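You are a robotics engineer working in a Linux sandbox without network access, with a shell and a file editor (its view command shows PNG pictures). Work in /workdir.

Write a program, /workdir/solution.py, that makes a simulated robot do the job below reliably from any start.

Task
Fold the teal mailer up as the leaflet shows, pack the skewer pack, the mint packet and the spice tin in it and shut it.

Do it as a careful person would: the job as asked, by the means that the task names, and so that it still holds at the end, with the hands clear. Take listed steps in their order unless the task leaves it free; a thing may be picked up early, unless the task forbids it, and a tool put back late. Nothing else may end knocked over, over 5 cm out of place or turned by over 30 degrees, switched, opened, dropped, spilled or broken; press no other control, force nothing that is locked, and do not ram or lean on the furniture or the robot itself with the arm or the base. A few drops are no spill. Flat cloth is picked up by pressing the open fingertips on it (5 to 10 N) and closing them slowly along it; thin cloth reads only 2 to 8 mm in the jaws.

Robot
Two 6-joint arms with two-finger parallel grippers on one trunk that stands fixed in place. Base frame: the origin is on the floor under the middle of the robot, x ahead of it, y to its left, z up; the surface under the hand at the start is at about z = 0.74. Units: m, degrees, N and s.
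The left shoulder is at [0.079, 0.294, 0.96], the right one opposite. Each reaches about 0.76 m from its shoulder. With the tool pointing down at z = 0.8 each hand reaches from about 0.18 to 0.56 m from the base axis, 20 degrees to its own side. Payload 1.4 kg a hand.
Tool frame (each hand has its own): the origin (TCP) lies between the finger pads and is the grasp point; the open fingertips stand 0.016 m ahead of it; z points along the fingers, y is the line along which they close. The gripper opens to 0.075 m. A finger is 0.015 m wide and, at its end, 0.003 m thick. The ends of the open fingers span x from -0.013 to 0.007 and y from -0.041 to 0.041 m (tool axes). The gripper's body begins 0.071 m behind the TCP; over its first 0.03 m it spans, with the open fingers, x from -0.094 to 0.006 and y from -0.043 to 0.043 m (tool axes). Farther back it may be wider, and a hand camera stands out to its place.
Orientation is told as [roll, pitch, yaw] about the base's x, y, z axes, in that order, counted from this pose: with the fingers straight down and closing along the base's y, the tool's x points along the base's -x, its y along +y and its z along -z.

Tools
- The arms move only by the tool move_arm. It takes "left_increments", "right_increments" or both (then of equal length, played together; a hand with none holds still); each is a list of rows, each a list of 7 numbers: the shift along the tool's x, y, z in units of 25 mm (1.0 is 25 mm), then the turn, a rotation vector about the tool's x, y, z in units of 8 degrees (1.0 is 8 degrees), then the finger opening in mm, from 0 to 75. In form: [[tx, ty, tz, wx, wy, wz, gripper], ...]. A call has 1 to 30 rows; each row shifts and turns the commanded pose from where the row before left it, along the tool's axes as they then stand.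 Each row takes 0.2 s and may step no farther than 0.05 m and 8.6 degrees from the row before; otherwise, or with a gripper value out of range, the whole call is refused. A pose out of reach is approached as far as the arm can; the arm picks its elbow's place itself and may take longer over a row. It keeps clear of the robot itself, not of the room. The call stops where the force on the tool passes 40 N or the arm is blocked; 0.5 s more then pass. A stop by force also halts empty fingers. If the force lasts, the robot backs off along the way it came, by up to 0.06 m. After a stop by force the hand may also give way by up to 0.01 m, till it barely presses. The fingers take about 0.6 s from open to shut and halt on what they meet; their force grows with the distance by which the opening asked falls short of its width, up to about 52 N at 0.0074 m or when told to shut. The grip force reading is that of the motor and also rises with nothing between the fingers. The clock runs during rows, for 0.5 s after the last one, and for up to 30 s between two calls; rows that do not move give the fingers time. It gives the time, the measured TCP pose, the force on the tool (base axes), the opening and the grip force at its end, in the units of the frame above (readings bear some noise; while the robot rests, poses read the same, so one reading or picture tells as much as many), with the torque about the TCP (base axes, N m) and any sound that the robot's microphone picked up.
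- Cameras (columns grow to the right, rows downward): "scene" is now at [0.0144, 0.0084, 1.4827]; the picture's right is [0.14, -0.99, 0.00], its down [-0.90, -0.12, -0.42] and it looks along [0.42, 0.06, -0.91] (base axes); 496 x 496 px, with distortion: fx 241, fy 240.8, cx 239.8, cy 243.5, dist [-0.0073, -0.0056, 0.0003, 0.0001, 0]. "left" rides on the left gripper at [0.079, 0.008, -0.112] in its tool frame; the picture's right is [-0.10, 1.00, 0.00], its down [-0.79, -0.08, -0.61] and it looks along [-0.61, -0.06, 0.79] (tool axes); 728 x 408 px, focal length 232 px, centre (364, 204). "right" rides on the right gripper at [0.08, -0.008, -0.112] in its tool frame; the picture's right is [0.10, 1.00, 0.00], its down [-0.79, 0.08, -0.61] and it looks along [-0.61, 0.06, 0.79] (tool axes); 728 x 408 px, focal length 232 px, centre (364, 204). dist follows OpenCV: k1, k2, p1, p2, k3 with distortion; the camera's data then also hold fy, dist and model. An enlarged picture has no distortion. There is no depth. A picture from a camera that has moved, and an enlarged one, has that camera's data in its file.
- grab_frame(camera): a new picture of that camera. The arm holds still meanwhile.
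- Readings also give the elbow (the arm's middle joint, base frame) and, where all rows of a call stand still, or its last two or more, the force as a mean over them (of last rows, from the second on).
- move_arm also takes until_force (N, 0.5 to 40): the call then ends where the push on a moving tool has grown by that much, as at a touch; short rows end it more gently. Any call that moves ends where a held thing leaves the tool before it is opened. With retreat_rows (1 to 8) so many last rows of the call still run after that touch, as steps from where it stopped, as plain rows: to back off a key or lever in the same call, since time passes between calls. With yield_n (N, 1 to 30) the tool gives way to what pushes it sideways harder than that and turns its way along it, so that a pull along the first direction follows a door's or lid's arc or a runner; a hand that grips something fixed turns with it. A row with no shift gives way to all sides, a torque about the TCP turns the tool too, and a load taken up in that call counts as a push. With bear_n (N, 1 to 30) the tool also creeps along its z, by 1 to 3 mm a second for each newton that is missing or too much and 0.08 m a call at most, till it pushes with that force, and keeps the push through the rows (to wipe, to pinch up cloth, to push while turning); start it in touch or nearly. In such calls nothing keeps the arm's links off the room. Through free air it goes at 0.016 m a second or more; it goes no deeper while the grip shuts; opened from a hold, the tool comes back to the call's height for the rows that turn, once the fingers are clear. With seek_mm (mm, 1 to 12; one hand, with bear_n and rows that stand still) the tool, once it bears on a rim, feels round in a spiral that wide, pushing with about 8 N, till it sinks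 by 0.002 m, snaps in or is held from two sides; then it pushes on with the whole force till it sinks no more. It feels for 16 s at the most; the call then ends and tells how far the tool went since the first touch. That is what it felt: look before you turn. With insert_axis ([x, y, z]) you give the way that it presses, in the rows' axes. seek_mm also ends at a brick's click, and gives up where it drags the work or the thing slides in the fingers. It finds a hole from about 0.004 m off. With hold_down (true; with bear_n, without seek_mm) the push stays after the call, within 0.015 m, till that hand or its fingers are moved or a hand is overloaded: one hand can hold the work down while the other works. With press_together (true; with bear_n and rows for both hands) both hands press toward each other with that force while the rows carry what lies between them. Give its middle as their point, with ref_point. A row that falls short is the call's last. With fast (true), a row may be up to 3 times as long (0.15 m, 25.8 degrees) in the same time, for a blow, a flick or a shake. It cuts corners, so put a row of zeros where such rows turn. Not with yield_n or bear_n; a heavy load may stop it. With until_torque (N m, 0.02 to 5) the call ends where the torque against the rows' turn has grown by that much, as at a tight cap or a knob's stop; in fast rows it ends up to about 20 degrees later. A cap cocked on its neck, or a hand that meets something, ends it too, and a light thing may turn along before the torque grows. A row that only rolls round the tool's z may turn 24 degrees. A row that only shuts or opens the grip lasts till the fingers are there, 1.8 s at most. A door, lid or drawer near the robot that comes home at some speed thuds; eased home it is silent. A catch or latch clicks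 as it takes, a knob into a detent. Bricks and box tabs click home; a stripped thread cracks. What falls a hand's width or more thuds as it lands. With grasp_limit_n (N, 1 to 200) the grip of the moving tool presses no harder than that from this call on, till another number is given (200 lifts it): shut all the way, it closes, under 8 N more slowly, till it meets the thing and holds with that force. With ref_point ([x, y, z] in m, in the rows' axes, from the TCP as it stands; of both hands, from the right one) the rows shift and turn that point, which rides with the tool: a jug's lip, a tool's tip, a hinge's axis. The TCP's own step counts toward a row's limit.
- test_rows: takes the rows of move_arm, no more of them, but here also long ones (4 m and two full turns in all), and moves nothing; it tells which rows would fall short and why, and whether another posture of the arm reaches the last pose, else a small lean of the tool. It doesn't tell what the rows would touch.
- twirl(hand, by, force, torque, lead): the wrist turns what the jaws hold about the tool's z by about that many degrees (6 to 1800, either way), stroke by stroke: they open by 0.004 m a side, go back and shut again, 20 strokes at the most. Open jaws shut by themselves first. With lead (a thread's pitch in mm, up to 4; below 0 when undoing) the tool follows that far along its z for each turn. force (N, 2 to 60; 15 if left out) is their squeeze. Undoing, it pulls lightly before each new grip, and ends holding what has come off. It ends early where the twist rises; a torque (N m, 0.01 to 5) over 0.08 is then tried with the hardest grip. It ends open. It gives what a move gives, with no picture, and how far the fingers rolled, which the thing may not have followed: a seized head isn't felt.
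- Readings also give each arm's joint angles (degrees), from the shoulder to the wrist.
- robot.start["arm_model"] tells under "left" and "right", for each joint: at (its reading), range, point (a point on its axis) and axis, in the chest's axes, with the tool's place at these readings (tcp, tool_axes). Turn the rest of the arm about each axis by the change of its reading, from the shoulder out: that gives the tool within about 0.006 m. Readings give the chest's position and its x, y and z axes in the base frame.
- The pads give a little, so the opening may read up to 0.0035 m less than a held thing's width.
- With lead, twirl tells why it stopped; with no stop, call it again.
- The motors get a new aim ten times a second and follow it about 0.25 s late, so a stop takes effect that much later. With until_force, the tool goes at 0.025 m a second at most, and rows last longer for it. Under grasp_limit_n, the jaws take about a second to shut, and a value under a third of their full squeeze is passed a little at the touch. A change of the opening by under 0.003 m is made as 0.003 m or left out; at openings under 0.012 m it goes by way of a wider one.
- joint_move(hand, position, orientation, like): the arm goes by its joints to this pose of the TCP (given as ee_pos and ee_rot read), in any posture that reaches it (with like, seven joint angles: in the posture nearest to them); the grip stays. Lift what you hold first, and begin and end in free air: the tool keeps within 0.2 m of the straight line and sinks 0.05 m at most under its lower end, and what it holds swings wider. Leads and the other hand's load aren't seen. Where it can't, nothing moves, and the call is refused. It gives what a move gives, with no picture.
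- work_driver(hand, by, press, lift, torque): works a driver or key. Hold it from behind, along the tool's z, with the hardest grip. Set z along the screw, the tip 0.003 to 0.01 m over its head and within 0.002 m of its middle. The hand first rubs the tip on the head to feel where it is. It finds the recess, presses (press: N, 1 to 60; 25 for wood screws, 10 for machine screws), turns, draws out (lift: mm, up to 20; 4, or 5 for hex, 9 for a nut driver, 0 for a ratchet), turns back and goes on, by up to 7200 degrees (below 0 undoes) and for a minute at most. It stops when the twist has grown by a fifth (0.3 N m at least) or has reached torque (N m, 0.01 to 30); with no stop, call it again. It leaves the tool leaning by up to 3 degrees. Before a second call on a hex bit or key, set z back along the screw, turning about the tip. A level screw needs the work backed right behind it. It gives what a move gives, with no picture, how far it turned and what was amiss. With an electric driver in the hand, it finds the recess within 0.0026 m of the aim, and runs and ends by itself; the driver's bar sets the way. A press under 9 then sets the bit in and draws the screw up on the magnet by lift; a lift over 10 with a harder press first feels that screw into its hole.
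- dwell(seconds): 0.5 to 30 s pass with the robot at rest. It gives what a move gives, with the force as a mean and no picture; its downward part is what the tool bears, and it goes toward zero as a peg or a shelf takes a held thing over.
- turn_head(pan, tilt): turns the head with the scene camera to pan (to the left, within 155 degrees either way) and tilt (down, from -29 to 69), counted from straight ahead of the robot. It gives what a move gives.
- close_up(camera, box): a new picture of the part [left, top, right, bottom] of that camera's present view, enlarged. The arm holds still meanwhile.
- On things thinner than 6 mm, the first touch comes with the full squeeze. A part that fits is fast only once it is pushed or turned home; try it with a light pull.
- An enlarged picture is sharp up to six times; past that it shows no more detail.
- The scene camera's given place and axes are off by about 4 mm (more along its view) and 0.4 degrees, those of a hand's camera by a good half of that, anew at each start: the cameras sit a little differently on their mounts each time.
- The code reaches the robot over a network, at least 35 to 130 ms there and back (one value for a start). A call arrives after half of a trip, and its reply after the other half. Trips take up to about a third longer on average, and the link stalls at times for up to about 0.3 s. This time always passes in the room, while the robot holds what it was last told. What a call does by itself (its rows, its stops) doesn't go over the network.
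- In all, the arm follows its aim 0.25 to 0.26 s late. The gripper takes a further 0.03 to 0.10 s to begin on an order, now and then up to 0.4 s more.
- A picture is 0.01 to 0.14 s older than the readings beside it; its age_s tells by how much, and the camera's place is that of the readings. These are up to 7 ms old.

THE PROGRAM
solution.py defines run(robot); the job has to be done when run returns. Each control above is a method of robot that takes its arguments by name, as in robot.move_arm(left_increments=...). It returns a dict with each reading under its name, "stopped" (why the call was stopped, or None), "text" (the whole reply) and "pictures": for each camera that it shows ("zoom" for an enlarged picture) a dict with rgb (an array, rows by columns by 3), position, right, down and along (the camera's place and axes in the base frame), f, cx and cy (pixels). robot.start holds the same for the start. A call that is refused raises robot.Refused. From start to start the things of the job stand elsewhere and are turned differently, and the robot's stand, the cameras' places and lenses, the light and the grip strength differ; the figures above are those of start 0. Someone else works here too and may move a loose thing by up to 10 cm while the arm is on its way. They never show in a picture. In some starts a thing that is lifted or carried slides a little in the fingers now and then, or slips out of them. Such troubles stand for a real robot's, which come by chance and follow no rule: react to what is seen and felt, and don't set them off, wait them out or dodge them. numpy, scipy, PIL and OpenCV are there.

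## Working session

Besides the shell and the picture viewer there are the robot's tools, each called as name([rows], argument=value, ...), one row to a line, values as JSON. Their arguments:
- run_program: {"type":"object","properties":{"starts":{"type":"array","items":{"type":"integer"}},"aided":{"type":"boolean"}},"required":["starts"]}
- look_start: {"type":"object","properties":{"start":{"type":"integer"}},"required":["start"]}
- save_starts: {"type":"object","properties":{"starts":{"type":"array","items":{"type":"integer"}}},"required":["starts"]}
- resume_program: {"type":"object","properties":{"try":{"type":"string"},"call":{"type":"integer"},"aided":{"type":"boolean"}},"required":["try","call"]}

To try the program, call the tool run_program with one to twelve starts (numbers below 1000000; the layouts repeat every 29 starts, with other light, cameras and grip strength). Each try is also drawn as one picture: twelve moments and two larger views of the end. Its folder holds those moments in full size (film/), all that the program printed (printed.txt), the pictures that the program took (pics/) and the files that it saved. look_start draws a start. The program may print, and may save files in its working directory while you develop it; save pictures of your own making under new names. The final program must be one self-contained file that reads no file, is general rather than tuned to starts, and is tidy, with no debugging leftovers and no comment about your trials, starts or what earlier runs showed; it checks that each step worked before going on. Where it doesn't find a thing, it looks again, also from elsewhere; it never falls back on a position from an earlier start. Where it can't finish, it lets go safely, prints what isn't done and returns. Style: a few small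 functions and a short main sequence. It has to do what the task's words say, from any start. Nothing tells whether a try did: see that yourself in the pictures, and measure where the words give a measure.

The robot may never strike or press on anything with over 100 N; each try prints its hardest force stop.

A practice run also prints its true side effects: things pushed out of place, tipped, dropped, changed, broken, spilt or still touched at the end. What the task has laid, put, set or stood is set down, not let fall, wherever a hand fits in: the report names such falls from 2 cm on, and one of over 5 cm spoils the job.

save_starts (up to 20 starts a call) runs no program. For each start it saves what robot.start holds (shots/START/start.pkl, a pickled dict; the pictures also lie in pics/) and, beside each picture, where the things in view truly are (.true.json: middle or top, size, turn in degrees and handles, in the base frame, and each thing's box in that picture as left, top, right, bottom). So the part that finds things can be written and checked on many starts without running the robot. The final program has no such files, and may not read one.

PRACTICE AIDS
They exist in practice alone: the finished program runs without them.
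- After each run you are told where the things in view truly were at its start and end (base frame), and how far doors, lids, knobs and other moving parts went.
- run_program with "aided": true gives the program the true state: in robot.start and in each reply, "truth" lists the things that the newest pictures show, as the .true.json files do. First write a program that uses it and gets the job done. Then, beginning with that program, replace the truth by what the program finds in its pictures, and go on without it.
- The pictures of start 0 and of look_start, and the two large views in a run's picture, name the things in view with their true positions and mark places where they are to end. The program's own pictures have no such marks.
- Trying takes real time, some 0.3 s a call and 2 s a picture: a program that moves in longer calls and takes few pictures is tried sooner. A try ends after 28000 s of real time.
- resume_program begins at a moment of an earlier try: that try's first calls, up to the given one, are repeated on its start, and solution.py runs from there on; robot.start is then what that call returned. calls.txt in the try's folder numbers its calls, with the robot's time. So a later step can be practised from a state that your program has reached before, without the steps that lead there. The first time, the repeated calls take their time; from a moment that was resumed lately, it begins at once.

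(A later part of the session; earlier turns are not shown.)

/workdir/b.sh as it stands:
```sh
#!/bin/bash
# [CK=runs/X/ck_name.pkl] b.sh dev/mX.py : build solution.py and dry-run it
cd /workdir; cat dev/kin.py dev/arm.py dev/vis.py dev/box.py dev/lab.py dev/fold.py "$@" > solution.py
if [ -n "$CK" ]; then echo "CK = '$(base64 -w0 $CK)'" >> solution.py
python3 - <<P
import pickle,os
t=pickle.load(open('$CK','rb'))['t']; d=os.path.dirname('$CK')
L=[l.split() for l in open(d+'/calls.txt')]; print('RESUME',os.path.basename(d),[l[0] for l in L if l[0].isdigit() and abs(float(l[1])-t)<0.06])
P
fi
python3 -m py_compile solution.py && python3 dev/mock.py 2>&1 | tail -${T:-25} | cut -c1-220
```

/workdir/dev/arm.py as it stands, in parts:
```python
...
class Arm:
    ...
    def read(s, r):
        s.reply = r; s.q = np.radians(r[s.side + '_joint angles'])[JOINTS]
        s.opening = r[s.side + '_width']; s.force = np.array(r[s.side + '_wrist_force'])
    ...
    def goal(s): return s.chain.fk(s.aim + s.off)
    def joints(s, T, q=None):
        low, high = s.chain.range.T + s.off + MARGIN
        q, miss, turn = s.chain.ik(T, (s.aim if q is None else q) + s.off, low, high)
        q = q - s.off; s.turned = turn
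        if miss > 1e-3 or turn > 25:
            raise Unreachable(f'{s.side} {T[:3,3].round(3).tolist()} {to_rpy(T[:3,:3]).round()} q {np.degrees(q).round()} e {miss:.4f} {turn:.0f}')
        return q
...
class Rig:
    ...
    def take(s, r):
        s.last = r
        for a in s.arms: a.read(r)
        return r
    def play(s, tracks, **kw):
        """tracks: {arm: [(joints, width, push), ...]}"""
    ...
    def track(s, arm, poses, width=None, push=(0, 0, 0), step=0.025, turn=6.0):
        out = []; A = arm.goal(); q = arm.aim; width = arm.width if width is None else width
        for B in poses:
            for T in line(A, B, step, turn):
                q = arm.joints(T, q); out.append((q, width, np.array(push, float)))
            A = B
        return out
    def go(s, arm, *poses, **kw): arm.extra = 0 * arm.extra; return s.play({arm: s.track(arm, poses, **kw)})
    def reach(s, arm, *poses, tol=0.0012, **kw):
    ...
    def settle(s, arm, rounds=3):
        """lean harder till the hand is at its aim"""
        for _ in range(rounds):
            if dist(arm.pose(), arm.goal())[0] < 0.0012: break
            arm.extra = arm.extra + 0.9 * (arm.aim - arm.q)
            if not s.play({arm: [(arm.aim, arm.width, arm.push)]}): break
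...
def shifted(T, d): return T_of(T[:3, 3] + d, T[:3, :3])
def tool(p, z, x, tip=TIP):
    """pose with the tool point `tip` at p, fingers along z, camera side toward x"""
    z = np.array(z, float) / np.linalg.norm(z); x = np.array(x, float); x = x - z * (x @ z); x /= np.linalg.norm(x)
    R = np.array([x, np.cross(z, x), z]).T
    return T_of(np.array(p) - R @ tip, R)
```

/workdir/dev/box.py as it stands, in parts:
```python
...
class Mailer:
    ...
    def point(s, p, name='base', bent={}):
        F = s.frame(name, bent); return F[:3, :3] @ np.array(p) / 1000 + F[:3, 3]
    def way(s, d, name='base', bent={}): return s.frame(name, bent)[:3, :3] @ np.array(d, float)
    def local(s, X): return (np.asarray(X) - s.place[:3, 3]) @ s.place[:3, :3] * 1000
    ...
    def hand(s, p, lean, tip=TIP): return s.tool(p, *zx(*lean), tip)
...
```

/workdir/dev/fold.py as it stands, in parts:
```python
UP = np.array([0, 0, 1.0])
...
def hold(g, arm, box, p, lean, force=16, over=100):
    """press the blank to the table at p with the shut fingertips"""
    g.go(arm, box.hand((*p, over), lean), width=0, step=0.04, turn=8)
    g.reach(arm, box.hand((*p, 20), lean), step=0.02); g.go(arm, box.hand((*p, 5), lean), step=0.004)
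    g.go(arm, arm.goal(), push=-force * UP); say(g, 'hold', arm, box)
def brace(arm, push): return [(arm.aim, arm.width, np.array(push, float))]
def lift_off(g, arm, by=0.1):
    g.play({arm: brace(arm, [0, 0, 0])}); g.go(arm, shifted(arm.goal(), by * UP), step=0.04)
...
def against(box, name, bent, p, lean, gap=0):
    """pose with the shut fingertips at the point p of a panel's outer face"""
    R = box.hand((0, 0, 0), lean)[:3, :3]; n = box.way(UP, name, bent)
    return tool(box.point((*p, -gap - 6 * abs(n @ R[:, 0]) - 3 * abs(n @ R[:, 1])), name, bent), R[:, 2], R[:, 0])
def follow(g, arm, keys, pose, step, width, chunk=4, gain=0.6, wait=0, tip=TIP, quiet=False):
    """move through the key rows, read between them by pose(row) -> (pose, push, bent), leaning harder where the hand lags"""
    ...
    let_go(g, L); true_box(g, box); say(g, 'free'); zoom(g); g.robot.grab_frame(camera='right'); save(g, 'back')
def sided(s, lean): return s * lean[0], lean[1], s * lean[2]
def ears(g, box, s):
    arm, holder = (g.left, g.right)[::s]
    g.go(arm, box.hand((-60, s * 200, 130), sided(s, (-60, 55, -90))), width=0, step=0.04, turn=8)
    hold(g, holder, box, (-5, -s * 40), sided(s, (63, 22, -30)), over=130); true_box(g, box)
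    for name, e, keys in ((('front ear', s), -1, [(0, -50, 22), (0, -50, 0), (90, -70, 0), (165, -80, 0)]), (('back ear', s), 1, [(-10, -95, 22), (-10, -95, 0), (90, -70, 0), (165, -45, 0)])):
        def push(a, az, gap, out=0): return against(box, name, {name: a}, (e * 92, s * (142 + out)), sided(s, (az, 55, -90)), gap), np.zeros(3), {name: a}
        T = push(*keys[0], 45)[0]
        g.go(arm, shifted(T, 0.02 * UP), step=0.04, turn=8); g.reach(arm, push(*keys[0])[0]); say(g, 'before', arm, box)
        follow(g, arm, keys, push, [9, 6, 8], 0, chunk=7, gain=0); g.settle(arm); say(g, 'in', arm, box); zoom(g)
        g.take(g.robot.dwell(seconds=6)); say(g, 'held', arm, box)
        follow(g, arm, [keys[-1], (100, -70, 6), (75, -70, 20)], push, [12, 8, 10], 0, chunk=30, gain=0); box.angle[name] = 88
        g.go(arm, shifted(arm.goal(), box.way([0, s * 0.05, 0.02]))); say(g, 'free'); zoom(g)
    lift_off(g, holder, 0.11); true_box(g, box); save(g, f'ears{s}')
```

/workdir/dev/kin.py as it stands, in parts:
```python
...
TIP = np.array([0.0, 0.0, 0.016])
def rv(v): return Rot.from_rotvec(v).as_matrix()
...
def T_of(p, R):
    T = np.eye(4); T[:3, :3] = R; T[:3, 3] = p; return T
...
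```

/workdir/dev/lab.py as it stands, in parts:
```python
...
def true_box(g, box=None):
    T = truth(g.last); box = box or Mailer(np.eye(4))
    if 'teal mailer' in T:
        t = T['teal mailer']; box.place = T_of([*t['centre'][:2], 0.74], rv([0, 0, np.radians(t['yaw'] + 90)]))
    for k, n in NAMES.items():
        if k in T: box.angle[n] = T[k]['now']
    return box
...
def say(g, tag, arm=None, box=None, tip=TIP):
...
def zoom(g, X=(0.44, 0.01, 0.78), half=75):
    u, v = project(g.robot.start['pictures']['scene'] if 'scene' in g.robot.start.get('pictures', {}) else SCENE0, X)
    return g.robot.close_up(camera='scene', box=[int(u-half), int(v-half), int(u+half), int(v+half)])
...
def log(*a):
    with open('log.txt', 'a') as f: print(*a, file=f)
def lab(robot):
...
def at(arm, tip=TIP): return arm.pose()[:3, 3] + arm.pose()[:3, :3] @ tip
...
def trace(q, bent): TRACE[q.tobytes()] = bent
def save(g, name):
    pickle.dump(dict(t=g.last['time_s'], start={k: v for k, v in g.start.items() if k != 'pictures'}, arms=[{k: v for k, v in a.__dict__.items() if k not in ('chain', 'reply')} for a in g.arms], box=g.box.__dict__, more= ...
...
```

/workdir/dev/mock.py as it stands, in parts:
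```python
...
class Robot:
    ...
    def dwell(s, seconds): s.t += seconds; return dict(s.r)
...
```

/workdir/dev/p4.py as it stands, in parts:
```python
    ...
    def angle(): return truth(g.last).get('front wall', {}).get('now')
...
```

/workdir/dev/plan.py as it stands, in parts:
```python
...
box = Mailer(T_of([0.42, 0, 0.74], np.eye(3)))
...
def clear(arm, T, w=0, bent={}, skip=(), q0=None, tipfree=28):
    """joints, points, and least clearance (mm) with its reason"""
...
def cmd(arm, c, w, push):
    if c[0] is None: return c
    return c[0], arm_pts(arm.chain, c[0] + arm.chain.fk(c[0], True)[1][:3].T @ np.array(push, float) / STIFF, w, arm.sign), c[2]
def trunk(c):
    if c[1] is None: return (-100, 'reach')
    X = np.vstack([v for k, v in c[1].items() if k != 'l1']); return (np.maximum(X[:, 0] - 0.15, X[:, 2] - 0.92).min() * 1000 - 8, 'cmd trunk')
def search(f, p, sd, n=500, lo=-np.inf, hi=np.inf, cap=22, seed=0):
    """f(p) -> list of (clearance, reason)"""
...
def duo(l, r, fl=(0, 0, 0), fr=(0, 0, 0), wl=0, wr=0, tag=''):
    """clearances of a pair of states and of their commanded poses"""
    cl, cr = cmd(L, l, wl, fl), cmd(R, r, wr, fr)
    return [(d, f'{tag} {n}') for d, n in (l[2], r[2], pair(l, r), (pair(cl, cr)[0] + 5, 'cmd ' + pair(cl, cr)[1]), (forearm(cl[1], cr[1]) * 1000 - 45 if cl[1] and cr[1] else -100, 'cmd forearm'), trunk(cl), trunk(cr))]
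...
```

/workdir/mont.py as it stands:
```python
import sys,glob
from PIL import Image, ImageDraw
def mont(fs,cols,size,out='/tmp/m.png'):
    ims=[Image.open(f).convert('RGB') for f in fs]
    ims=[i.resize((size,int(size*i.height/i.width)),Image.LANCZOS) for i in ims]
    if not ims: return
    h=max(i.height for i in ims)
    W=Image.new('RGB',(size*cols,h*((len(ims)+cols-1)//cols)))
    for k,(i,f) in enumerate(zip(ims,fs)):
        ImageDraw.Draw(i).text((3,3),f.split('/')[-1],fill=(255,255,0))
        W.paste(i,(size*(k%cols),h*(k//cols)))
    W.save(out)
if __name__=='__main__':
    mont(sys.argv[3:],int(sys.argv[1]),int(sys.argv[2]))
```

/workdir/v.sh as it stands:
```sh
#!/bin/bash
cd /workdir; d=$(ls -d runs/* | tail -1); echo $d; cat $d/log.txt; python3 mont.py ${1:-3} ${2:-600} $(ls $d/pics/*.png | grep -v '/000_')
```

```bash
cd /workdir && cat > dev/p5.py <<'E'
exec(open('/workdir/dev/plan.py').read())
box.angle.update({'front':83,'back':85,('wing',1):13})
box.place = T_of([0.43,0,0.74], rv([0,0,-0.07]))
hp=(-5,-40,5); hl=(63,22,-30)
def H(p,l): return clear(R, box.hand(p,l), 0, {}, ('base',))
h=H(hp,hl); print(h[2])
for name,e,sets in ((('front ear',1),-1,[(0,-50,22),(0,-50,0),(90,-70,0),(165,-80,0)]),(('back ear',1),1,[(-10,-75,22),(-10,-75,0),(45,-70,0),(90,-65,0),(130,-50,0),(165,-45,0)])):
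    for a,az,gp in sets:
        def f(p):
            T=against(box,name,{name:a},(e*92,142),p,gp)
            l=clear(L,T,0,{name:a},(name,) if a<60 else ())
            return duo(l,h,(0,0,0),(0,0,-16))
        print(name,a,end=' '); search(f,(az,55,-90),(10,8,15),n=120)
    box.angle[name]=88
E
python3 dev/p5.py
```

```text
(np.float64(1.4933693033673663), 'front body')
('front ear', 1) 0 [-50.0, 55.0, -90.0] [(1, ' front body'), (30, ' table body'), (37, ' cmd trunk'), (105, ' cmd forearm'), (122, ' arms finger-finger')]
('front ear', 1) 0 [-50.0, 55.0, -90.0] [(1, ' front body'), (30, ' leaned'), (59, ' cmd trunk'), (105, ' cmd forearm'), (114, ' arms finger-finger')]
('front ear', 1) 90 [-69.0, 55.0, -94.0] [(1, ' front body'), (23, ' lW body'), (79, ' arms finger-finger'), (92, ' cmd arms finger-finger'), (105, ' cmd forearm')]
('front ear', 1) 165 [-85.0, 54.0, -90.0] [(1, ' front body'), (11, ' lFE finger'), (46, ' arms finger-finger'), (49, ' cmd arms finger-finger'), (105, ' cmd forearm')]
('back ear', 1) -10 [-75.0, 55.0, -90.0] [(1, ' front body'), (30, ' leaned'), (105, ' cmd forearm'), (132, ' cmd trunk'), (140, ' arms -')]
('back ear', 1) -10 [-76.0, 55.0, -92.0] [(1, ' front body'), (22, ' lW body'), (105, ' cmd forearm'), (132, ' cmd trunk'), (134, ' arms finger-finger')]
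('back ear', 1) 45 [-70.0, 55.0, -90.0] [(1, ' front body'), (24, ' lW body'), (105, ' cmd forearm'), (113, ' arms finger-finger'), (132, ' cmd trunk')]
('back ear', 1) 90 [-59.0, 56.0, -101.0] [(1, ' front body'), (21, ' lW body'), (84, ' arms finger-finger'), (100, ' cmd arms finger-body'), (105, ' cmd forearm')]
('back ear', 1) 130 [-48.0, 57.0, -96.0] [(1, ' front body'), (7, ' lFE finger'), (57, ' arms finger-finger'), (75, ' cmd arms finger-body'), (94, ' cmd forearm')]
('back ear', 1) 165 [-49.0, 63.0, -106.0] [(1, ' lFE body'), (1, ' front body'), (42, ' arms cam-body'), (71, ' cmd arms cam-body'), (81, ' cmd forearm')]
```

```bash
cd /workdir && cat > dev/p5.py <<'E'
exec(open('/workdir/dev/plan.py').read())
box.angle.update({'front':83,'back':85,('wing',1):13,('wing',-1):13,('front ear',-1):88,('back ear',-1):88})
box.place = T_of([0.42,0,0.74], rv([0,0,-0.0]))
def H(p): return clear(R, box.hand((p[0],p[1],5),p[2:]), 0, {}, ('base',))
for p0 in ((5,-20,63,22,-30),(0,-20,90,15,0),(0,-20,60,10,-40),(0,-30,90,30,0)):
  hp=search(lambda p:[H(p)[2], trunk(cmd(R,H(p),0,(0,0,-16)))],p0,(8,15,20,8,20),n=250)
for first in ('front ear','back ear'):
  other='back ear' if first=='front ear' else 'front ear'
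  box.angle[first,1]=0; box.angle[other,1]=0
  for nm in (first,other):
    name=(nm,1); e=-1 if nm[0]=='f' else 1
    for a in (130,160):
        def f(p):
            T=against(box,name,{name:a},(e*(61.5+p[3]),100+p[4]),p[:3],0)
            l=clear(L,T,0,{name:a})
            return [l[2]]
        print(name,a,end=' '); search(f,(-80 if e<0 else -50,50,-90,35,42),(12,10,20,4,3),n=300,hi=(99,99,99,44,47))
    box.angle[name]=88
E
python3 dev/p5.py
```

```text
[14.0, -13.0, 60.0, 28.0, -33.0] [(15, 'front body'), (129, 'cmd trunk')]
[2.0, -15.0, 67.0, 23.0, -26.0] [(10, 'tuck l3'), (133, 'cmd trunk')]
[2.0, 1.0, 54.0, 16.0, -37.0] [(10, 'tuck l3'), (130, 'cmd trunk')]
[6.0, -13.0, 72.0, 34.0, -21.0] [(11, 'front body'), (132, 'cmd trunk')]
('front ear', 1) 130 [-76.0, 55.0, -115.0, 42.0, 41.0] [(20, 'lFE finger')]
('front ear', 1) 160 [-85.0, 68.0, -87.0, 35.0, 42.0] [(13, 'lFE finger')]
('back ear', 1) 130 [-53.0, 60.0, -107.0, 36.0, 39.0] [(11, 'lFE finger')]
('back ear', 1) 160 [-49.0, 57.0, -118.0, 35.0, 37.0] [(3, 'lW body')]
('back ear', 1) 130 [-42.0, 40.0, -134.0, 35.0, 38.0] [(17, 'lW body')]
('back ear', 1) 160 [-31.0, 50.0, -120.0, 39.0, 40.0] [(15, 'lW body')]
('front ear', 1) 130 [-77.0, 55.0, -115.0, 43.0, 39.0] [(20, 'lFE finger')]
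('front ear', 1) 160 [-83.0, 60.0, -91.0, 38.0, 42.0] [(12, 'lFE finger')]
```

```bash
cd /workdir && python3 - <<'E'
s=open('dev/fold.py').read()
i=s.index("def sided(s, lean)")
s=s[:i]+'''def sided(s, lean): return s * lean[0], lean[1], s * lean[2]
def aside(box, s): return box.hand((-40, s * 215, 140), sided(s, (-60, 42, -75)))
def ears(g, box, s):
    arm, holder = (g.left, g.right)[::s]
    g.play({a: g.track(a, [aside(box, a.sign)], 0, step=0.04, turn=8) for a in g.arms})
    g.go(holder, box.hand((-10, -s * 110, 125), sided(s, (60, 30, -33))), step=0.04, turn=8)
    hold(g, holder, box, (12, -s * 13), sided(s, (60, 27, -33)), over=105); true_box(g, box)
    for name, e, keys in ((('back ear', s), 1, [(-10, -72, 55, -90, 22), (-10, -72, 55, -90, 0), (90, -58, 52, -108, 0), (130, -42, 47, -124, 0), (163, -31, 50, -120, 0)]),
                          (('front ear', s), -1, [(0, -50, 55, -90, 22), (0, -50, 55, -90, 0), (90, -70, 55, -98, 0), (130, -78, 57, -100, 0), (163, -85, 62, -90, 0)])):
        def push(a, az, tilt, roll, gap, out=0): return against(box, name, {name: a}, (e * 97, s * (141 + out)), sided(s, (az, tilt, roll)), gap), np.zeros(3), {name: a}
        T = push(*keys[0], 45)[0]
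        g.go(arm, shifted(T, 0.02 * UP), step=0.04, turn=8); g.reach(arm, push(*keys[0])[0]); say(g, 'before', arm, box)
        follow(g, arm, keys, push, [9, 6, 6, 6, 8], 0, chunk=7, gain=0); g.settle(arm); say(g, 'in', arm, box); zoom(g)
        g.take(g.robot.dwell(seconds=6)); say(g, 'held', arm, box)
        follow(g, arm, [keys[4], keys[3], keys[2], (75, *keys[2][1:4], 20)], push, [12, 8, 8, 8, 10], 0, chunk=30, gain=0); box.angle[name] = 88
        g.go(arm, shifted(arm.goal(), box.way([0, s * 0.05, 0.02]))); say(g, 'free'); zoom(g)
    lift_off(g, holder, 0.1); g.go(holder, box.hand((-10, -s * 110, 125), sided(s, (60, 30, -33))), step=0.04, turn=8); true_box(g, box); save(g, f'ears{s}')
'''
open('dev/fold.py','w').write(s)
E
cat > dev/m1.py <<'E'
def run(robot):
    g, L, R, box = lab(robot)
    box.angle.update(front=83, back=85, lid=0)
    ears(g, box, 1)
    ears(g, box, -1)
E
CK=runs/049_start0/ck_back.pkl ./b.sh dev/m1.py
```

```text
RESUME 049_start0 ['90']
follow:329<ears:408 leaned 4 left[ 23.  42. 130. -38.  86. 115.]
ears:408<run:416 arms 12 cam-body [163]
ears:408<run:417 arms 12 body-cam [163]
mock ok 113 s
```

resume_program(try="049_start0", call=90, aided=true)

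```text
start 0: the program ran to its end; ended at 286 s after 98 calls; force stops 0; side effects: none; picture: runs/050_start0/film.png
truly, at the start (base frame, m): teal mailer middle [0.424, 0.016, 0.741], turned -90.0 degrees; skewer pack middle [0.3, -0.295, 0.748], turned -112.0 degrees; teal mailer inside top [0.428, 0.016, 0.743], turned -90.0 degrees; mint packet middle [0.284, 0.262, 0.748], turned -157.0 degrees; spice tin middle [0.228, 0.411, 0.748], turned -64.0 degrees; teal mailer left front ear middle [0.329, 0.144, 0.741], turned to -0.0 degrees (shut 90.0, open 0.0); teal mailer front wall middle [0.327, 0.017, 0.741], turned to 0.0 degrees (shut 90.0, open 0.0); teal mailer right front ear middle [0.327, -0.111, 0.741], turned to -0.0 degrees (shut 90.0, open 0.0); teal mailer left wall top middle [0.425, 0.194, 0.741], turned to 0.0 degrees (shut 90.0, open 0.0); teal mailer left inner wall middle [0.425, 0.232, 0.741], turned to 0.0 degrees (shut 90.0, open 0.0); teal mailer left outer wall middle [0.425, 0.155, 0.741], turned to 0.0 degrees (shut 90.0, open 0.0); teal mailer right outer wall middle [0.423, -0.123, 0.741], turned to 0.0 degrees (shut 90.0, open 0.0); teal mailer right wall top middle [0.423, -0.162, 0.741], turned to 0.0 degrees (shut 90.0, open 0.0); teal mailer left back ear middle [0.52, 0.143, 0.741], turned to 0.0 degrees (shut 90.0, open 0.0); teal mailer right inner wall middle [0.422, -0.2, 0.741], turned to 0.0 degrees (shut 90.0, open 0.0); teal mailer right back ear middle [0.519, -0.112, 0.741], turned to 0.0 degrees (shut 90.0, open 0.0)
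truly, at the end (base frame, m): teal mailer middle [0.432, -0.003, 0.741], turned -86.0 degrees; skewer pack middle [0.289, -0.294, 0.748], turned -104.0 degrees; teal mailer inside top [0.436, -0.003, 0.743], turned -86.0 degrees; mint packet middle [0.284, 0.262, 0.748], turned -157.0 degrees; spice tin middle [0.228, 0.411, 0.748], turned -64.0 degrees; teal mailer right inner wall middle [0.446, -0.219, 0.742], turned to -0.1 degrees (shut 90.0, open 0.0); teal mailer right wall top middle [0.443, -0.181, 0.742], turned to -0.1 degrees (shut 90.0, open 0.0); teal mailer right outer wall middle [0.441, -0.142, 0.742], turned to 0.1 degrees (shut 90.0, open 0.0); teal mailer right front ear middle [0.391, -0.106, 0.783], turned to 89.6 degrees (shut 90.0, open 0.0); teal mailer left front ear middle [0.378, 0.093, 0.783], turned to 91.4 degrees (shut 90.0, open 0.0); teal mailer left back ear middle [0.479, 0.098, 0.785], turned to 93.7 degrees (shut 90.0, open 0.0); teal mailer left lid wing middle [0.542, 0.122, 0.86], turned to 12.7 degrees (shut 90.0, open 0.0); teal mailer left outer wall middle [0.422, 0.136, 0.742], turned to 0.2 degrees (shut 90.0, open 0.0); teal mailer right back ear middle [0.492, -0.096, 0.785], turned to 96.1 degrees (shut 90.0, open 0.0); teal mailer left wall top middle [0.42, 0.174, 0.742], turned to -0.0 degrees (shut 90.0, open 0.0); teal mailer front wall middle [0.358, -0.008, 0.775], turned to 69.6 degrees (shut 90.0, open 0.0)
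truly, parts that move: teal mailer left front ear turns from 90 (shut) to 0 (open) degrees: -0 at the start, -1.1 to 154.2 on the way, 91.4 at the end; teal mailer front wall turns from 90 (shut) to 0 (open) degrees: 0 at the start, 0 to 92.2 on the way, 69.6 at the end; teal mailer right front ear turns from 90 (shut) to 0 (open) degrees: -0 at the start, -1 to 151.2 on the way, 89.6 at the end; teal mailer left wall top turns from 90 (shut) to 0 (open) degrees: 0 at the start, 0 to 0 on the way, -0 at the end; teal mailer left inner wall turns from 90 (shut) to 0 (open) degrees: 0 at the start, 0 to 0 on the way, -0 at the end; teal mailer left outer wall turns from 90 (shut) to 0 (open) degrees: 0 at the start, 0 to 1.5 on the way, 0.2 at the end; teal mailer right outer wall turns from 90 (shut) to 0 (open) degrees: 0 at the start, 0 to 0.1 on the way, 0.1 at the end; teal mailer right wall top turns from 90 (shut) to 0 (open) degrees: 0 at the start, -0.1 to 0 on the way, -0.1 at the end
```

```bash
cd /workdir && ./v.sh 4 450 | tail -50
```

```text
runs/050_start0
160 hold front=83 back=84 lBE=-10 lW=13 rBE=-10 x=430 y=-3 yaw=4 | p10,-14,5 e-2,-1,0 r0,0,0 F-2,0,20 
165 before  | p99,134,33 e-1,-1,0 r0,0,0 F6,1,-3 
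167 go back=88 lBE=16 | p59,142,36 e3,2,-1 r1,-1,0 F7,2,-5 
169 go back=90 lBE=61 | p32,120,41 e6,7,0 r1,-1,1 F6,3,-5 
171 go back=74 lBE=132 | p32,78,35 e-2,5,-5 r0,1,0 F1,1,4 
173 go back=70 lBE=154 | p49,65,37 e-1,4,-2 r0,0,0 F-3,4,5 
175 in lBE=157 | p51,61,40 e2,-1,1 r0,0,0 F-3,2,4 
182 held lBE=158 | p51,60,40 e2,-2,1 r0,0,0 F-3,2,4 
184 go lBE=94 | p35,137,42 e2,0,2 r0,0,0 F-6,-2,4 
186 free  |  
191 before  | p-95,141,32 e1,0,-1 r0,0,0 F2,2,6 
193 go front=87 lFE=24 | p-55,139,34 e-6,1,-5 r0,1,0 F-5,0,3 
195 go lFE=80 | p-25,110,38 e0,4,-4 r1,0,1 F-4,2,3 
197 go front=75 lFE=134 | p-35,72,38 e3,3,-3 r1,0,2 F-4,2,5 
198 go front=74 lFE=146 | p-41,65,38 e6,2,-1 r0,-1,1 F-3,2,4 
201 in lFE=154 | p-46,62,40 e1,-1,1 r0,-1,0 F-3,1,4 
208 held  | p-47,61,40 e0,-2,1 r0,-1,0 F-2,1,3 
210 go lFE=92 | p-30,135,37 e3,1,-4 r0,0,1 F4,-2,-7 
212 free  |  
231 hold  | p9,18,7 e-3,5,2 r1,1,0 F-1,0,22 
237 before rBE=-9 | p106,-135,21 e-1,0,-2 r0,0,0 F2,1,4 
239 go back=83 rBE=13 | p65,-141,36 e0,-1,-2 r-1,-1,0 F9,-2,-5 
241 go back=92 rBE=41 | p43,-122,51 e6,-9,2 r-1,-2,-1 F7,-3,-5 
243 go back=68 rBE=134 | p39,-77,38 e-6,-5,-8 r-1,1,0 F2,-2,4 
244 go back=67 rBE=162 | p54,-64,32 e-6,-2,-8 r0,2,0 F-6,-3,5 
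246 in back=59 rBE=161 | p60,-63,36 e-1,-2,-4 r0,1,-1 F-6,-3,1 
253 held rBE=162 | p60,-63,36 e0,-2,-4 r0,0,0 F-4,-4,2 
256 go back=61 rBE=96 | p43,-138,43 e0,-1,-3 r-1,0,0 F-7,2,4 
257 free  |  
263 before  | p-102,-141,26 e-2,0,-1 r0,0,0 F1,-1,-6 
265 go front=92 rFE=20 | p-59,-136,42 e-4,1,1 r0,1,0 F-5,0,5 
267 go rFE=73 | p-32,-110,48 e0,-5,0 r-1,0,-1 F-7,-1,4 
269 go front=73 rFE=128 | p-38,-74,46 e6,-4,2 r-1,0,-1 F-6,-1,4 
270 go front=70 rFE=141 | p-48,-66,44 e6,-3,3 r0,-1,-1 F-6,-1,4 
272 in rFE=150 | p-52,-63,42 e1,0,1 r0,0,1 F1,-2,4 
279 held rFE=151 x=432 | p-52,-63,42 e1,1,1 r0,0,1 F1,-1,4 
282 go lFE=91 rFE=90 | p-38,-135,44 e1,-1,-1 r0,0,-1 F5,0,-5 
283 free  |  
```

View /tmp/m.png

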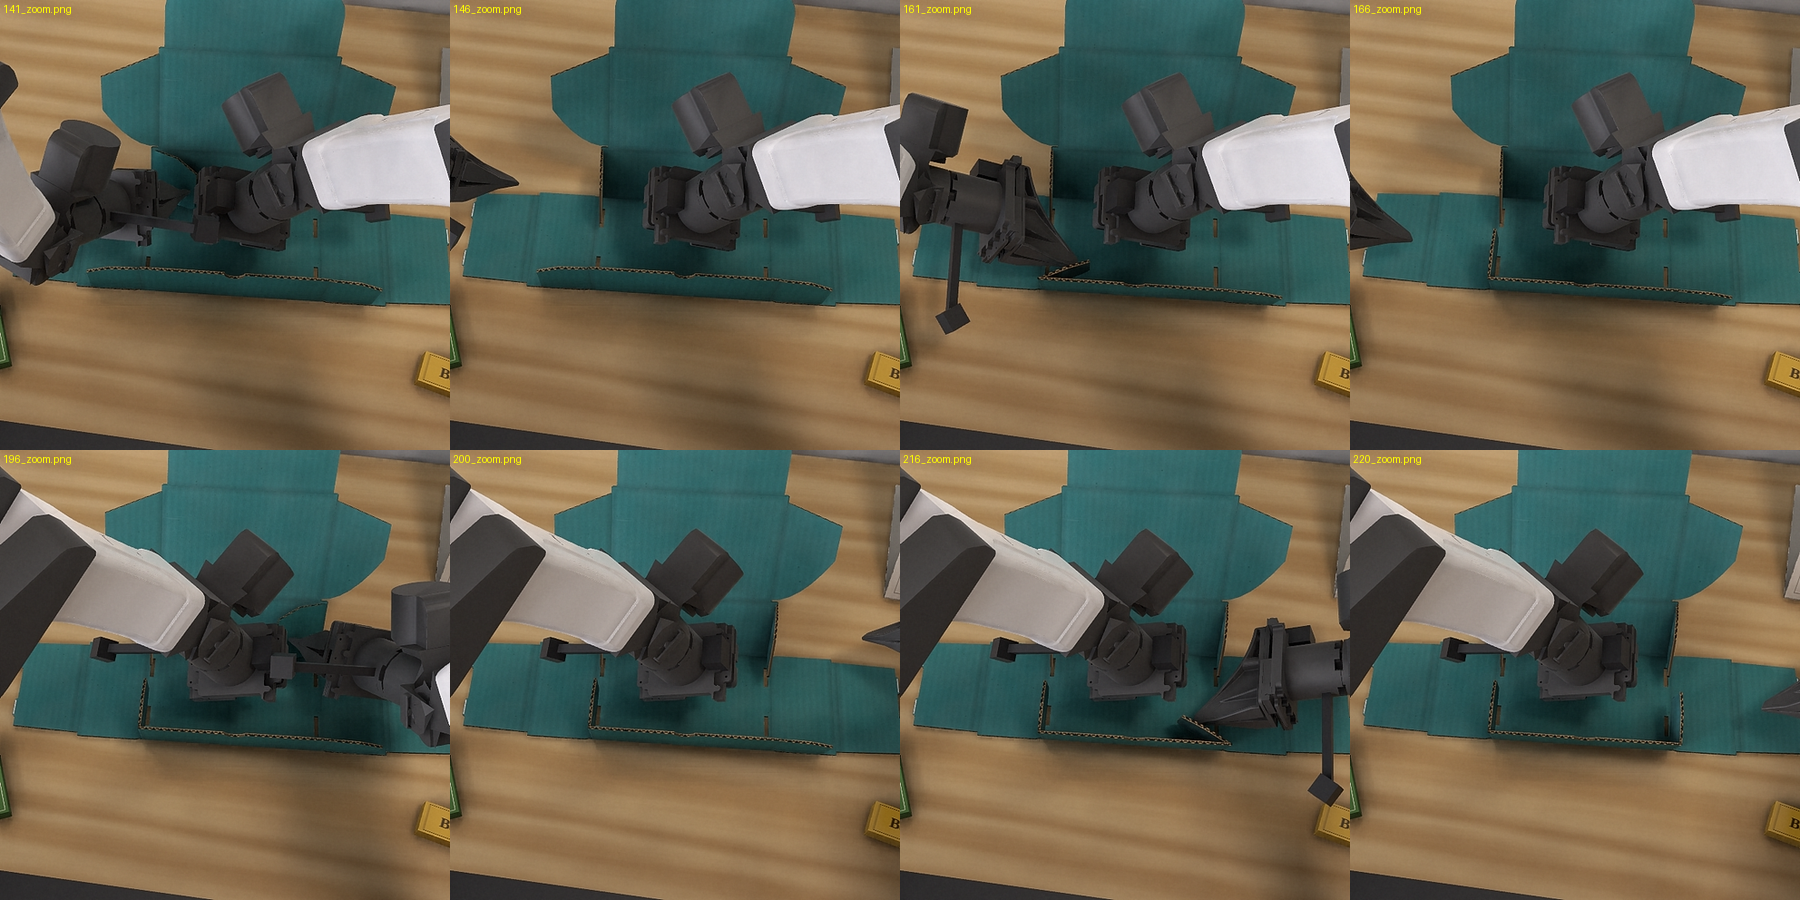

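```bash
cd /workdir
cat >> dev/fold.py <<'E'
def astride(box, s, u, v, h, tilt, lean, tip=TIP):
    """pose with the jaws across a side wall; tilt: toward the box, lean: toward the lid"""
    t, l = np.radians([tilt, lean]); way = np.array([0, -s * np.sin(t), -np.cos(t)]); ahead = np.array([1., 0, 0])
    return box.tool((u, s * v, h), np.cos(l) * way + np.sin(l) * ahead, np.sin(l) * way - np.cos(l) * ahead, tip)
def rolled(s, outer, over): return {('outer', s): outer, ('top', s): min(over, 90, over / 2 + 20), ('inner', s): over - min(over, 90, over / 2 + 20)}
def roll_pose(box, s, outer, over, tilt, width, lean=25, u=-10, reach=42):
    bent = rolled(s, outer, over); p = box.local(box.point((0, s * (181 + reach), 0), ('inner', s), bent))
    return astride(box, s, u, s * p[1], p[2], tilt, lean, TIP - [0, s * width / 2000, 0]), bent
E
./b.sh dev/m1.py >/dev/null 2>&1; cat > dev/p5.py <<'E'
exec(open('/workdir/dev/plan.py').read())
box.angle.update({'front':84,'back':85,('wing',1):13,('wing',-1):13,('front ear',-1):90,('back ear',-1):90,('front ear',1):90,('back ear',1):90})
box.angle.update(rolled(-1,90,180))
K=[(45,8,60,75),(70,10,60,75),(90,20,60,75),(90,60,60,75),(90,90,45,68),(90,135,22,44),(90,180,0,12)]
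for lean,u in ((25,-10),(32,-5),(38,0),(30,-15)):
  S=[]
  for o,ov,t,w in K:
    T,b=roll_pose(box,1,o,ov,t,w,lean,u); c=clear(L,T,w,b,(('inner',1),('outer',1),('top',1),('front ear',1),('back ear',1))); S.append((c,w,b)); print(round(c[2][0]),c[2][1],end=' | ')
  print(np.degrees(c[0]).round())
lean,u=32,-8
S=[]
for o,ov,t,w in K:
    T,b=roll_pose(box,1,o,ov,t,w,lean,u); c=clear(L,T,w,b,(('inner',1),('outer',1),('top',1),('front ear',1),('back ear',1))); S.append((c,w,b))
def f(p):
    h=clear(R, box.hand((p[0],p[1],5),p[2:]), 0, rolled(1,90,75), ('base',))
    out=[]
    for c,w,b in S[3:]: out+=duo((c[0],c[1],(99,'')),h,(0,0,0),(0,0,-16),w,0)
    return out
for p0 in ((12,-45,60,22,-33),(5,-55,20,15,-10),(0,-50,90,10,-60)):
  search(f,p0,(8,12,20,8,20),n=200)
E
python3 dev/p5.py
```

```text
30 leaned | 30 leaned | 24 lW finger | 11 lW body | 9 lW body | 9 lW body | 10 lW body | [ 33.  33. 110.  18. 103.  30.]
30 leaned | 30 leaned | 30 leaned | 20 lW body | 18 lW body | 17 lW body | 19 lW body | [ 34.  31. 117.   8. 107.  30.]
29 table finger | 30 leaned | 30 leaned | 26 lW finger | 23 front body | 19 front body | 18 front body | [ 35.  30. 122.  -2. 111.  29.]
30 leaned | 30 leaned | 30 leaned | 26 lW body | 22 front body | 18 front body | 18 front body | [ 34.  30. 117.  10. 106.  31.]
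[8.0, -45.0, 62.0, 25.0, -29.0] [(9, ' rT body'), (9, ' rT body'), (9, ' rT body'), (9, ' rT body'), (24, ' arms l3-l3')]
[-5.0, -61.0, 21.0, 19.0, -24.0] [(-2, ' rT body'), (-2, ' rT body'), (-2, ' rT body'), (-2, ' rT body'), (6, ' arms l3-l3')]
[3.0, -54.0, 91.0, 12.0, -58.0] [(-4, ' rI body'), (-4, ' rI body'), (-4, ' rI body'), (-4, ' rI body'), (10, ' cmd forearm')]
```

```bash
cd /workdir && python3 - <<'E'
s=open('dev/fold.py').read()
s=s.replace("lean=25, u=-10, reach=42","lean=32, u=-8, reach=42")
s+='''def square_up(g, box, s):
    arm = (g.left, g.right)[::s][0]
    pose = lambda v, h: box.hand((0, s * v, h), sided(s, (-90, 57, 0)))
    g.go(arm, pose(150, 110), width=72, step=0.04, turn=8); g.reach(arm, pose(82, 82)); g.go(arm, pose(82, 68), step=0.004); g.go(arm, arm.goal(), push=-4 * UP); say(g, 'on ears', arm, box); zoom(g)
    for t in ((0.1, 0.2, 0.3, 0.4), (0.5, 0.6, 0.7), (0.8, 0.9, 1, 1)):
        g.play({arm: [(arm.joints(pose(82, 68 - 20 * k * k)), 72 - 56 * k, -4 * UP) for k in t]}); say(g, 'press', arm, box)
    zoom(g); g.go(arm, pose(82, 80), pose(170, 130)); true_box(g, box); say(g, 'square')
def side(g, box, s):
    arm, holder = (g.left, g.right)[::s]; inward = box.way([0, -s, 0]); O = ('outer', s)
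    g.go(holder, box.hand((-10, -s * 110, 135), sided(s, (60, 30, -33))), width=0, step=0.04, turn=8)
    hold(g, holder, box, (8, -s * 42), sided(s, (62, 25, -29)), over=105); true_box(g, box)
    pad = TIP + [0, s * 0.02, 0]; at_edge = lambda v, h, lean=0, tilt=8: astride(box, s, 0, v, h, tilt, lean, pad)
    g.go(arm, at_edge(262, 90), at_edge(262, 25), width=40, step=0.04, turn=8); g.reach(arm, at_edge(259, 14)); g.go(arm, at_edge(259, 2), step=0.004); g.go(arm, arm.goal(), push=-3 * UP); say(g, 'down', arm, box, pad)
    h = box.local(at(arm, pad))[2]; g.go(arm, at_edge(249, h), push=2 * inward - 2 * UP, step=0.003)
    def edge(a, lean, tilt, deep, force, up):
        c, n = np.cos(np.radians(a)), np.sin(np.radians(a))
        return astride(box, s, -lean / 5, 103 + 146 * c, h + 146 * n, tilt, lean, pad - [0, 0, deep / 1000]), (force * c + up * n) * inward + (up * c - force * n) * UP, {O: a}
    g.play({arm: brace(arm, 5 * inward - 2 * UP)}); say(g, 'in', arm, box, pad)
    follow(g, arm, [(0, 0, 8, 0, 5, -1), (2, 0, 8, 0, 5, 1), (15, 0, 20, 2, 5, 1), (35, 15, 35, 6, 3, 1), (60, 32, 45, 12, 0, 1), (100, 32, 60, 15, 0, 1)], edge, [2.5, 3, 3, 9, 9, 9], 40, chunk=10, gain=0, tip=pad); zoom(g)
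    g.take(g.robot.dwell(seconds=3))
    follow(g, arm, [(100, 32, 60, 15, 0, 0), (50, 32, 50, 12, 0, 0)], edge, 6, 40, chunk=30, gain=0, tip=pad)
    g.go(arm, shifted(arm.goal(), -0.04 * inward)); say(g, 'raised'); zoom(g); save(g, f'raised{s}')
def roll(g, box, s):
    arm, holder = (g.left, g.right)[::s]; inward = box.way([0, -s, 0])
    keys = np.array([(45, 8, 60, 75), (70, 10, 60, 75), (90, 20, 60, 75), (90, 60, 60, 75), (90, 90, 45, 68), (90, 135, 22, 44), (90, 180, 0, 12)], float)
    T = roll_pose(box, s, *keys[0])[0]
    g.go(arm, shifted(T, -0.055 * inward), width=75); g.go(arm, T)
    for a, b in zip(keys, keys[1:]):
        track = []; q = arm.aim
        for k in np.linspace(a, b, 7)[1:]:
            T, bent = roll_pose(box, s, *k); q = arm.joints(T, q); trace(q, bent); track.append((q, k[3], np.zeros(3)))
        g.play({arm: track}); say(g, f'roll {b}', arm, box, TIP - [0, s * b[3] / 2000, 0])
        if b[1] > 50: zoom(g)
    g.play({arm: [(arm.aim, 0, np.zeros(3))] * 4}); say(g, 'squeeze', arm, box); log(g.last['text'][-300:]); zoom(g)
    g.go(arm, arm.goal(), width=30); say(g, 'open', arm, box); zoom(g); save(g, f'rolled{s}')
'''
open('dev/fold.py','w').write(s)
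E
cat > dev/m1.py <<'E'
def run(robot):
    g, L, R, box = lab(robot)
    g.play({a: g.track(a, [aside(box, a.sign)], 0, step=0.04, turn=8) for a in g.arms})
    square_up(g, box, 1); box.angle.update(front=84, back=85); save(g, 'square')
    side(g, box, 1)
    roll(g, box, 1)
E
CK=runs/050_start0/ck_ears-1.pkl ./b.sh dev/m1.py
```

```text
RESUME 050_start0 ['188']
roll:452<run:461 hit lI 1 left finger [90, 90, 90]
roll:452<run:461 hit lFE 5 left finger [90, 90, 90]
roll:452<run:461 hit lO 4 left finger [90, 90, 90]
roll:454<run:461 hit lFE 1 left finger [90, 90, 90]
roll:454<run:461 hit lO 2 left finger [90, 90, 90]
roll:454<run:461 hit lT 0 left finger [90, 90, 90]
roll:454<run:461 hit lI 5 left finger [90, 90, 90]
mock ok 71 s
```

resume_program(try="050_start0", call=188, aided=true)

```text
start 0: the program ran to its end; ended at 366 s after 59 calls; force stops 0; side effects: kit box is still touched; picture: runs/051_start0/film.png
truly, at the start (base frame, m): teal mailer middle [0.424, 0.016, 0.741], turned -90.0 degrees; skewer pack middle [0.3, -0.295, 0.748], turned -112.0 degrees; teal mailer inside top [0.428, 0.016, 0.743], turned -90.0 degrees; mint packet middle [0.284, 0.262, 0.748], turned -157.0 degrees; spice tin middle [0.228, 0.411, 0.748], turned -64.0 degrees; teal mailer left front ear middle [0.329, 0.144, 0.741], turned to -0.0 degrees (shut 90.0, open 0.0); teal mailer front wall middle [0.327, 0.017, 0.741], turned to 0.0 degrees (shut 90.0, open 0.0); teal mailer right front ear middle [0.327, -0.111, 0.741], turned to -0.0 degrees (shut 90.0, open 0.0); teal mailer left wall top middle [0.425, 0.194, 0.741], turned to 0.0 degrees (shut 90.0, open 0.0); teal mailer left inner wall middle [0.425, 0.232, 0.741], turned to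 0.0 degrees (shut 90.0, open 0.0); teal mailer left outer wall middle [0.425, 0.155, 0.741], turned to 0.0 degrees (shut 90.0, open 0.0); teal mailer right outer wall middle [0.423, -0.123, 0.741], turned to 0.0 degrees (shut 90.0, open 0.0); teal mailer right wall top middle [0.423, -0.162, 0.741], turned to 0.0 degrees (shut 90.0, open 0.0); teal mailer left back ear middle [0.52, 0.143, 0.741], turned to 0.0 degrees (shut 90.0, open 0.0); teal mailer right inner wall middle [0.422, -0.2, 0.741], turned to 0.0 degrees (shut 90.0, open 0.0); teal mailer right back ear middle [0.519, -0.112, 0.741], turned to 0.0 degrees (shut 90.0, open 0.0)
truly, at the end (base frame, m): teal mailer middle [0.434, -0.002, 0.741], turned -87.0 degrees; skewer pack middle [0.289, -0.294, 0.748], turned -104.0 degrees; teal mailer inside top [0.437, -0.002, 0.743], turned -87.0 degrees; mint packet middle [0.284, 0.262, 0.748], turned -157.0 degrees; spice tin middle [0.228, 0.411, 0.748], turned -64.0 degrees; teal mailer left front ear middle [0.383, 0.095, 0.782], turned to 91.5 degrees (shut 90.0, open 0.0); teal mailer left back ear middle [0.467, 0.098, 0.779], turned to 93.7 degrees (shut 90.0, open 0.0); teal mailer left outer wall middle [0.426, 0.137, 0.742], turned to 0.8 degrees (shut 90.0, open 0.0); teal mailer right back ear middle [0.477, -0.097, 0.779], turned to 96.0 degrees (shut 90.0, open 0.0); teal mailer back wall middle [0.499, 0.001, 0.777], turned to 82.8 degrees (shut 90.0, open 0.0); teal mailer right front ear middle [0.394, -0.104, 0.782], turned to 89.5 degrees (shut 90.0, open 0.0); teal mailer left wall top middle [0.424, 0.176, 0.743], turned to 0.2 degrees (shut 90.0, open 0.0); teal mailer right outer wall middle [0.441, -0.141, 0.742], turned to 0.1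 degrees (shut 90.0, open 0.0); teal mailer front wall middle [0.362, -0.006, 0.775], turned to 72.5 degrees (shut 90.0, open 0.0); teal mailer left inner wall middle [0.422, 0.214, 0.743], turned to 0.4 degrees (shut 90.0, open 0.0); teal mailer left lid wing middle [0.5, 0.12, 0.872], turned to 12.5 degrees (shut 90.0, open 0.0)
truly, parts that move: teal mailer left front ear turns from 90 (shut) to 0 (open) degrees: -0 at the start, -1 to 154.2 on the way, 91.5 at the end; teal mailer front wall turns from 90 (shut) to 0 (open) degrees: 0 at the start, 0 to 92.2 on the way, 72.5 at the end; teal mailer right front ear turns from 90 (shut) to 0 (open) degrees: -0 at the start, -1 to 151.2 on the way, 89.5 at the end; teal mailer left wall top turns from 90 (shut) to 0 (open) degrees: 0 at the start, 0 to 10.4 on the way, 0.2 at the end; teal mailer left inner wall turns from 90 (shut) to 0 (open) degrees: 0 at the start, 0 to 9.7 on the way, 0.4 at the end; teal mailer left outer wall turns from 90 (shut) to 0 (open) degrees: 0 at the start, 0 to 11.7 on the way, 0.8 at the end; teal mailer right outer wall turns from 90 (shut) to 0 (open) degrees: 0 at the start, 0 to 0.1 on the way, 0.1 at the end; teal mailer right wall top turns from 90 (shut) to 0 (open) degrees: 0 at the start, -0.1 to 0 on the way, -0.1 at the end
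```

```bash
cd /workdir && ./v.sh 4 450 | tail -50
```

```text
runs/051_start0
300 on ears front=70 back=62 lFE=91 lBE=97 lW=13 x=432 y=-3 yaw=4 | p4,79,73 e4,-3,5 r-1,-1,0 F0,0,8 
302 press back=72 lBE=96 | p-2,79,68 e-2,-3,4 r-2,0,0 F-2,0,7 
303 press back=79 lFE=93 x=434 | p-1,79,63 e-1,-3,5 r-2,0,0 F-1,1,8 
304 press front=72 back=83 lBE=95 | p-2,82,49 e-2,0,1 r-1,1,0 F0,1,6 w15.4 
307 square lFE=92 lBE=94 rFE=90 |  
319 hold rBE=96 | p7,-44,4 e-1,-2,-1 r0,0,0 F0,1,21 
328 down  | p2,257,3 e2,-2,1 r0,0,0 F1,1,8 
330 in  | p0,245,3 e0,-4,0 r0,0,0 F-6,5,4 
333 go lO=12 lT=10 lI=10 | p-1,232,55 e-1,-5,1 r0,0,0 F8,2,-1 
336 go lT=0 lI=0 | p-3,197,102 e-2,-6,3 r-1,0,-1 F7,2,0 
338 go  | p1,147,137 e1,-5,7 r-1,-1,-1 F6,1,0 
341 go  | p1,88,143 e0,-3,0 r0,0,-1 F1,1,3 
342 go  | p1,64,139 e-1,-2,-2 r0,0,0 F0,1,4 
348 go lW=12 | p1,188,108 e2,-1,0 r0,0,1 F0,0,3 
349 raised  |  
354 roll [70. 10. 60. 75.] lO=1 | p-8,136,118 e0,-1,2 r0,-1,0 F5,1,-6 w74.6 
356 roll [90. 20. 60. 75.]  | p-10,87,117 e-2,-1,-2 r0,0,0 F-5,3,4 w74.6 
358 roll [90. 60. 60. 75.] lFE=93 | p-9,63,97 e-1,0,-3 r0,1,0 F-4,3,5 
359 roll [90. 90. 45. 68.] lFE=92 | p-6,53,82 e2,-2,5 r-1,-1,0 F-1,1,-6 w67.5 
361 roll [ 90. 135.  22.  44.]  | p-3,60,49 e5,-5,5 r-1,-1,0 F-5,4,3 
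363 roll [ 90. 180.   0.  12.]  | p-7,93,30 e1,-1,-1 r0,0,0 F-5,4,3 w11.4 
365 squeeze lFE=93 | p-7,102,30 e1,2,-1 r1,0,-1 F-3,5,1 w2.2 
ngles: [32.6, 42.8, 0.0, 100.6, 15.9, 75.6, -60.6]
right_elbow: [0.2279, -0.1927, 1.1541]
left joints allow a turn about the tool's z of: [160.0, -80.0]
chest position: [-0.0001, 0.0003, 0.9601]
chest axes: [[1.0, 0.0, 0.0004], [0.0, 1.0, -0.0001], [-0.0004, 0.0001, 1.0]]
head pan, tilt: [7.9, 65.2]
366 open lFE=92 | p-7,102,30 e1,2,-1 r1,0,-1 F-3,4,1 
```

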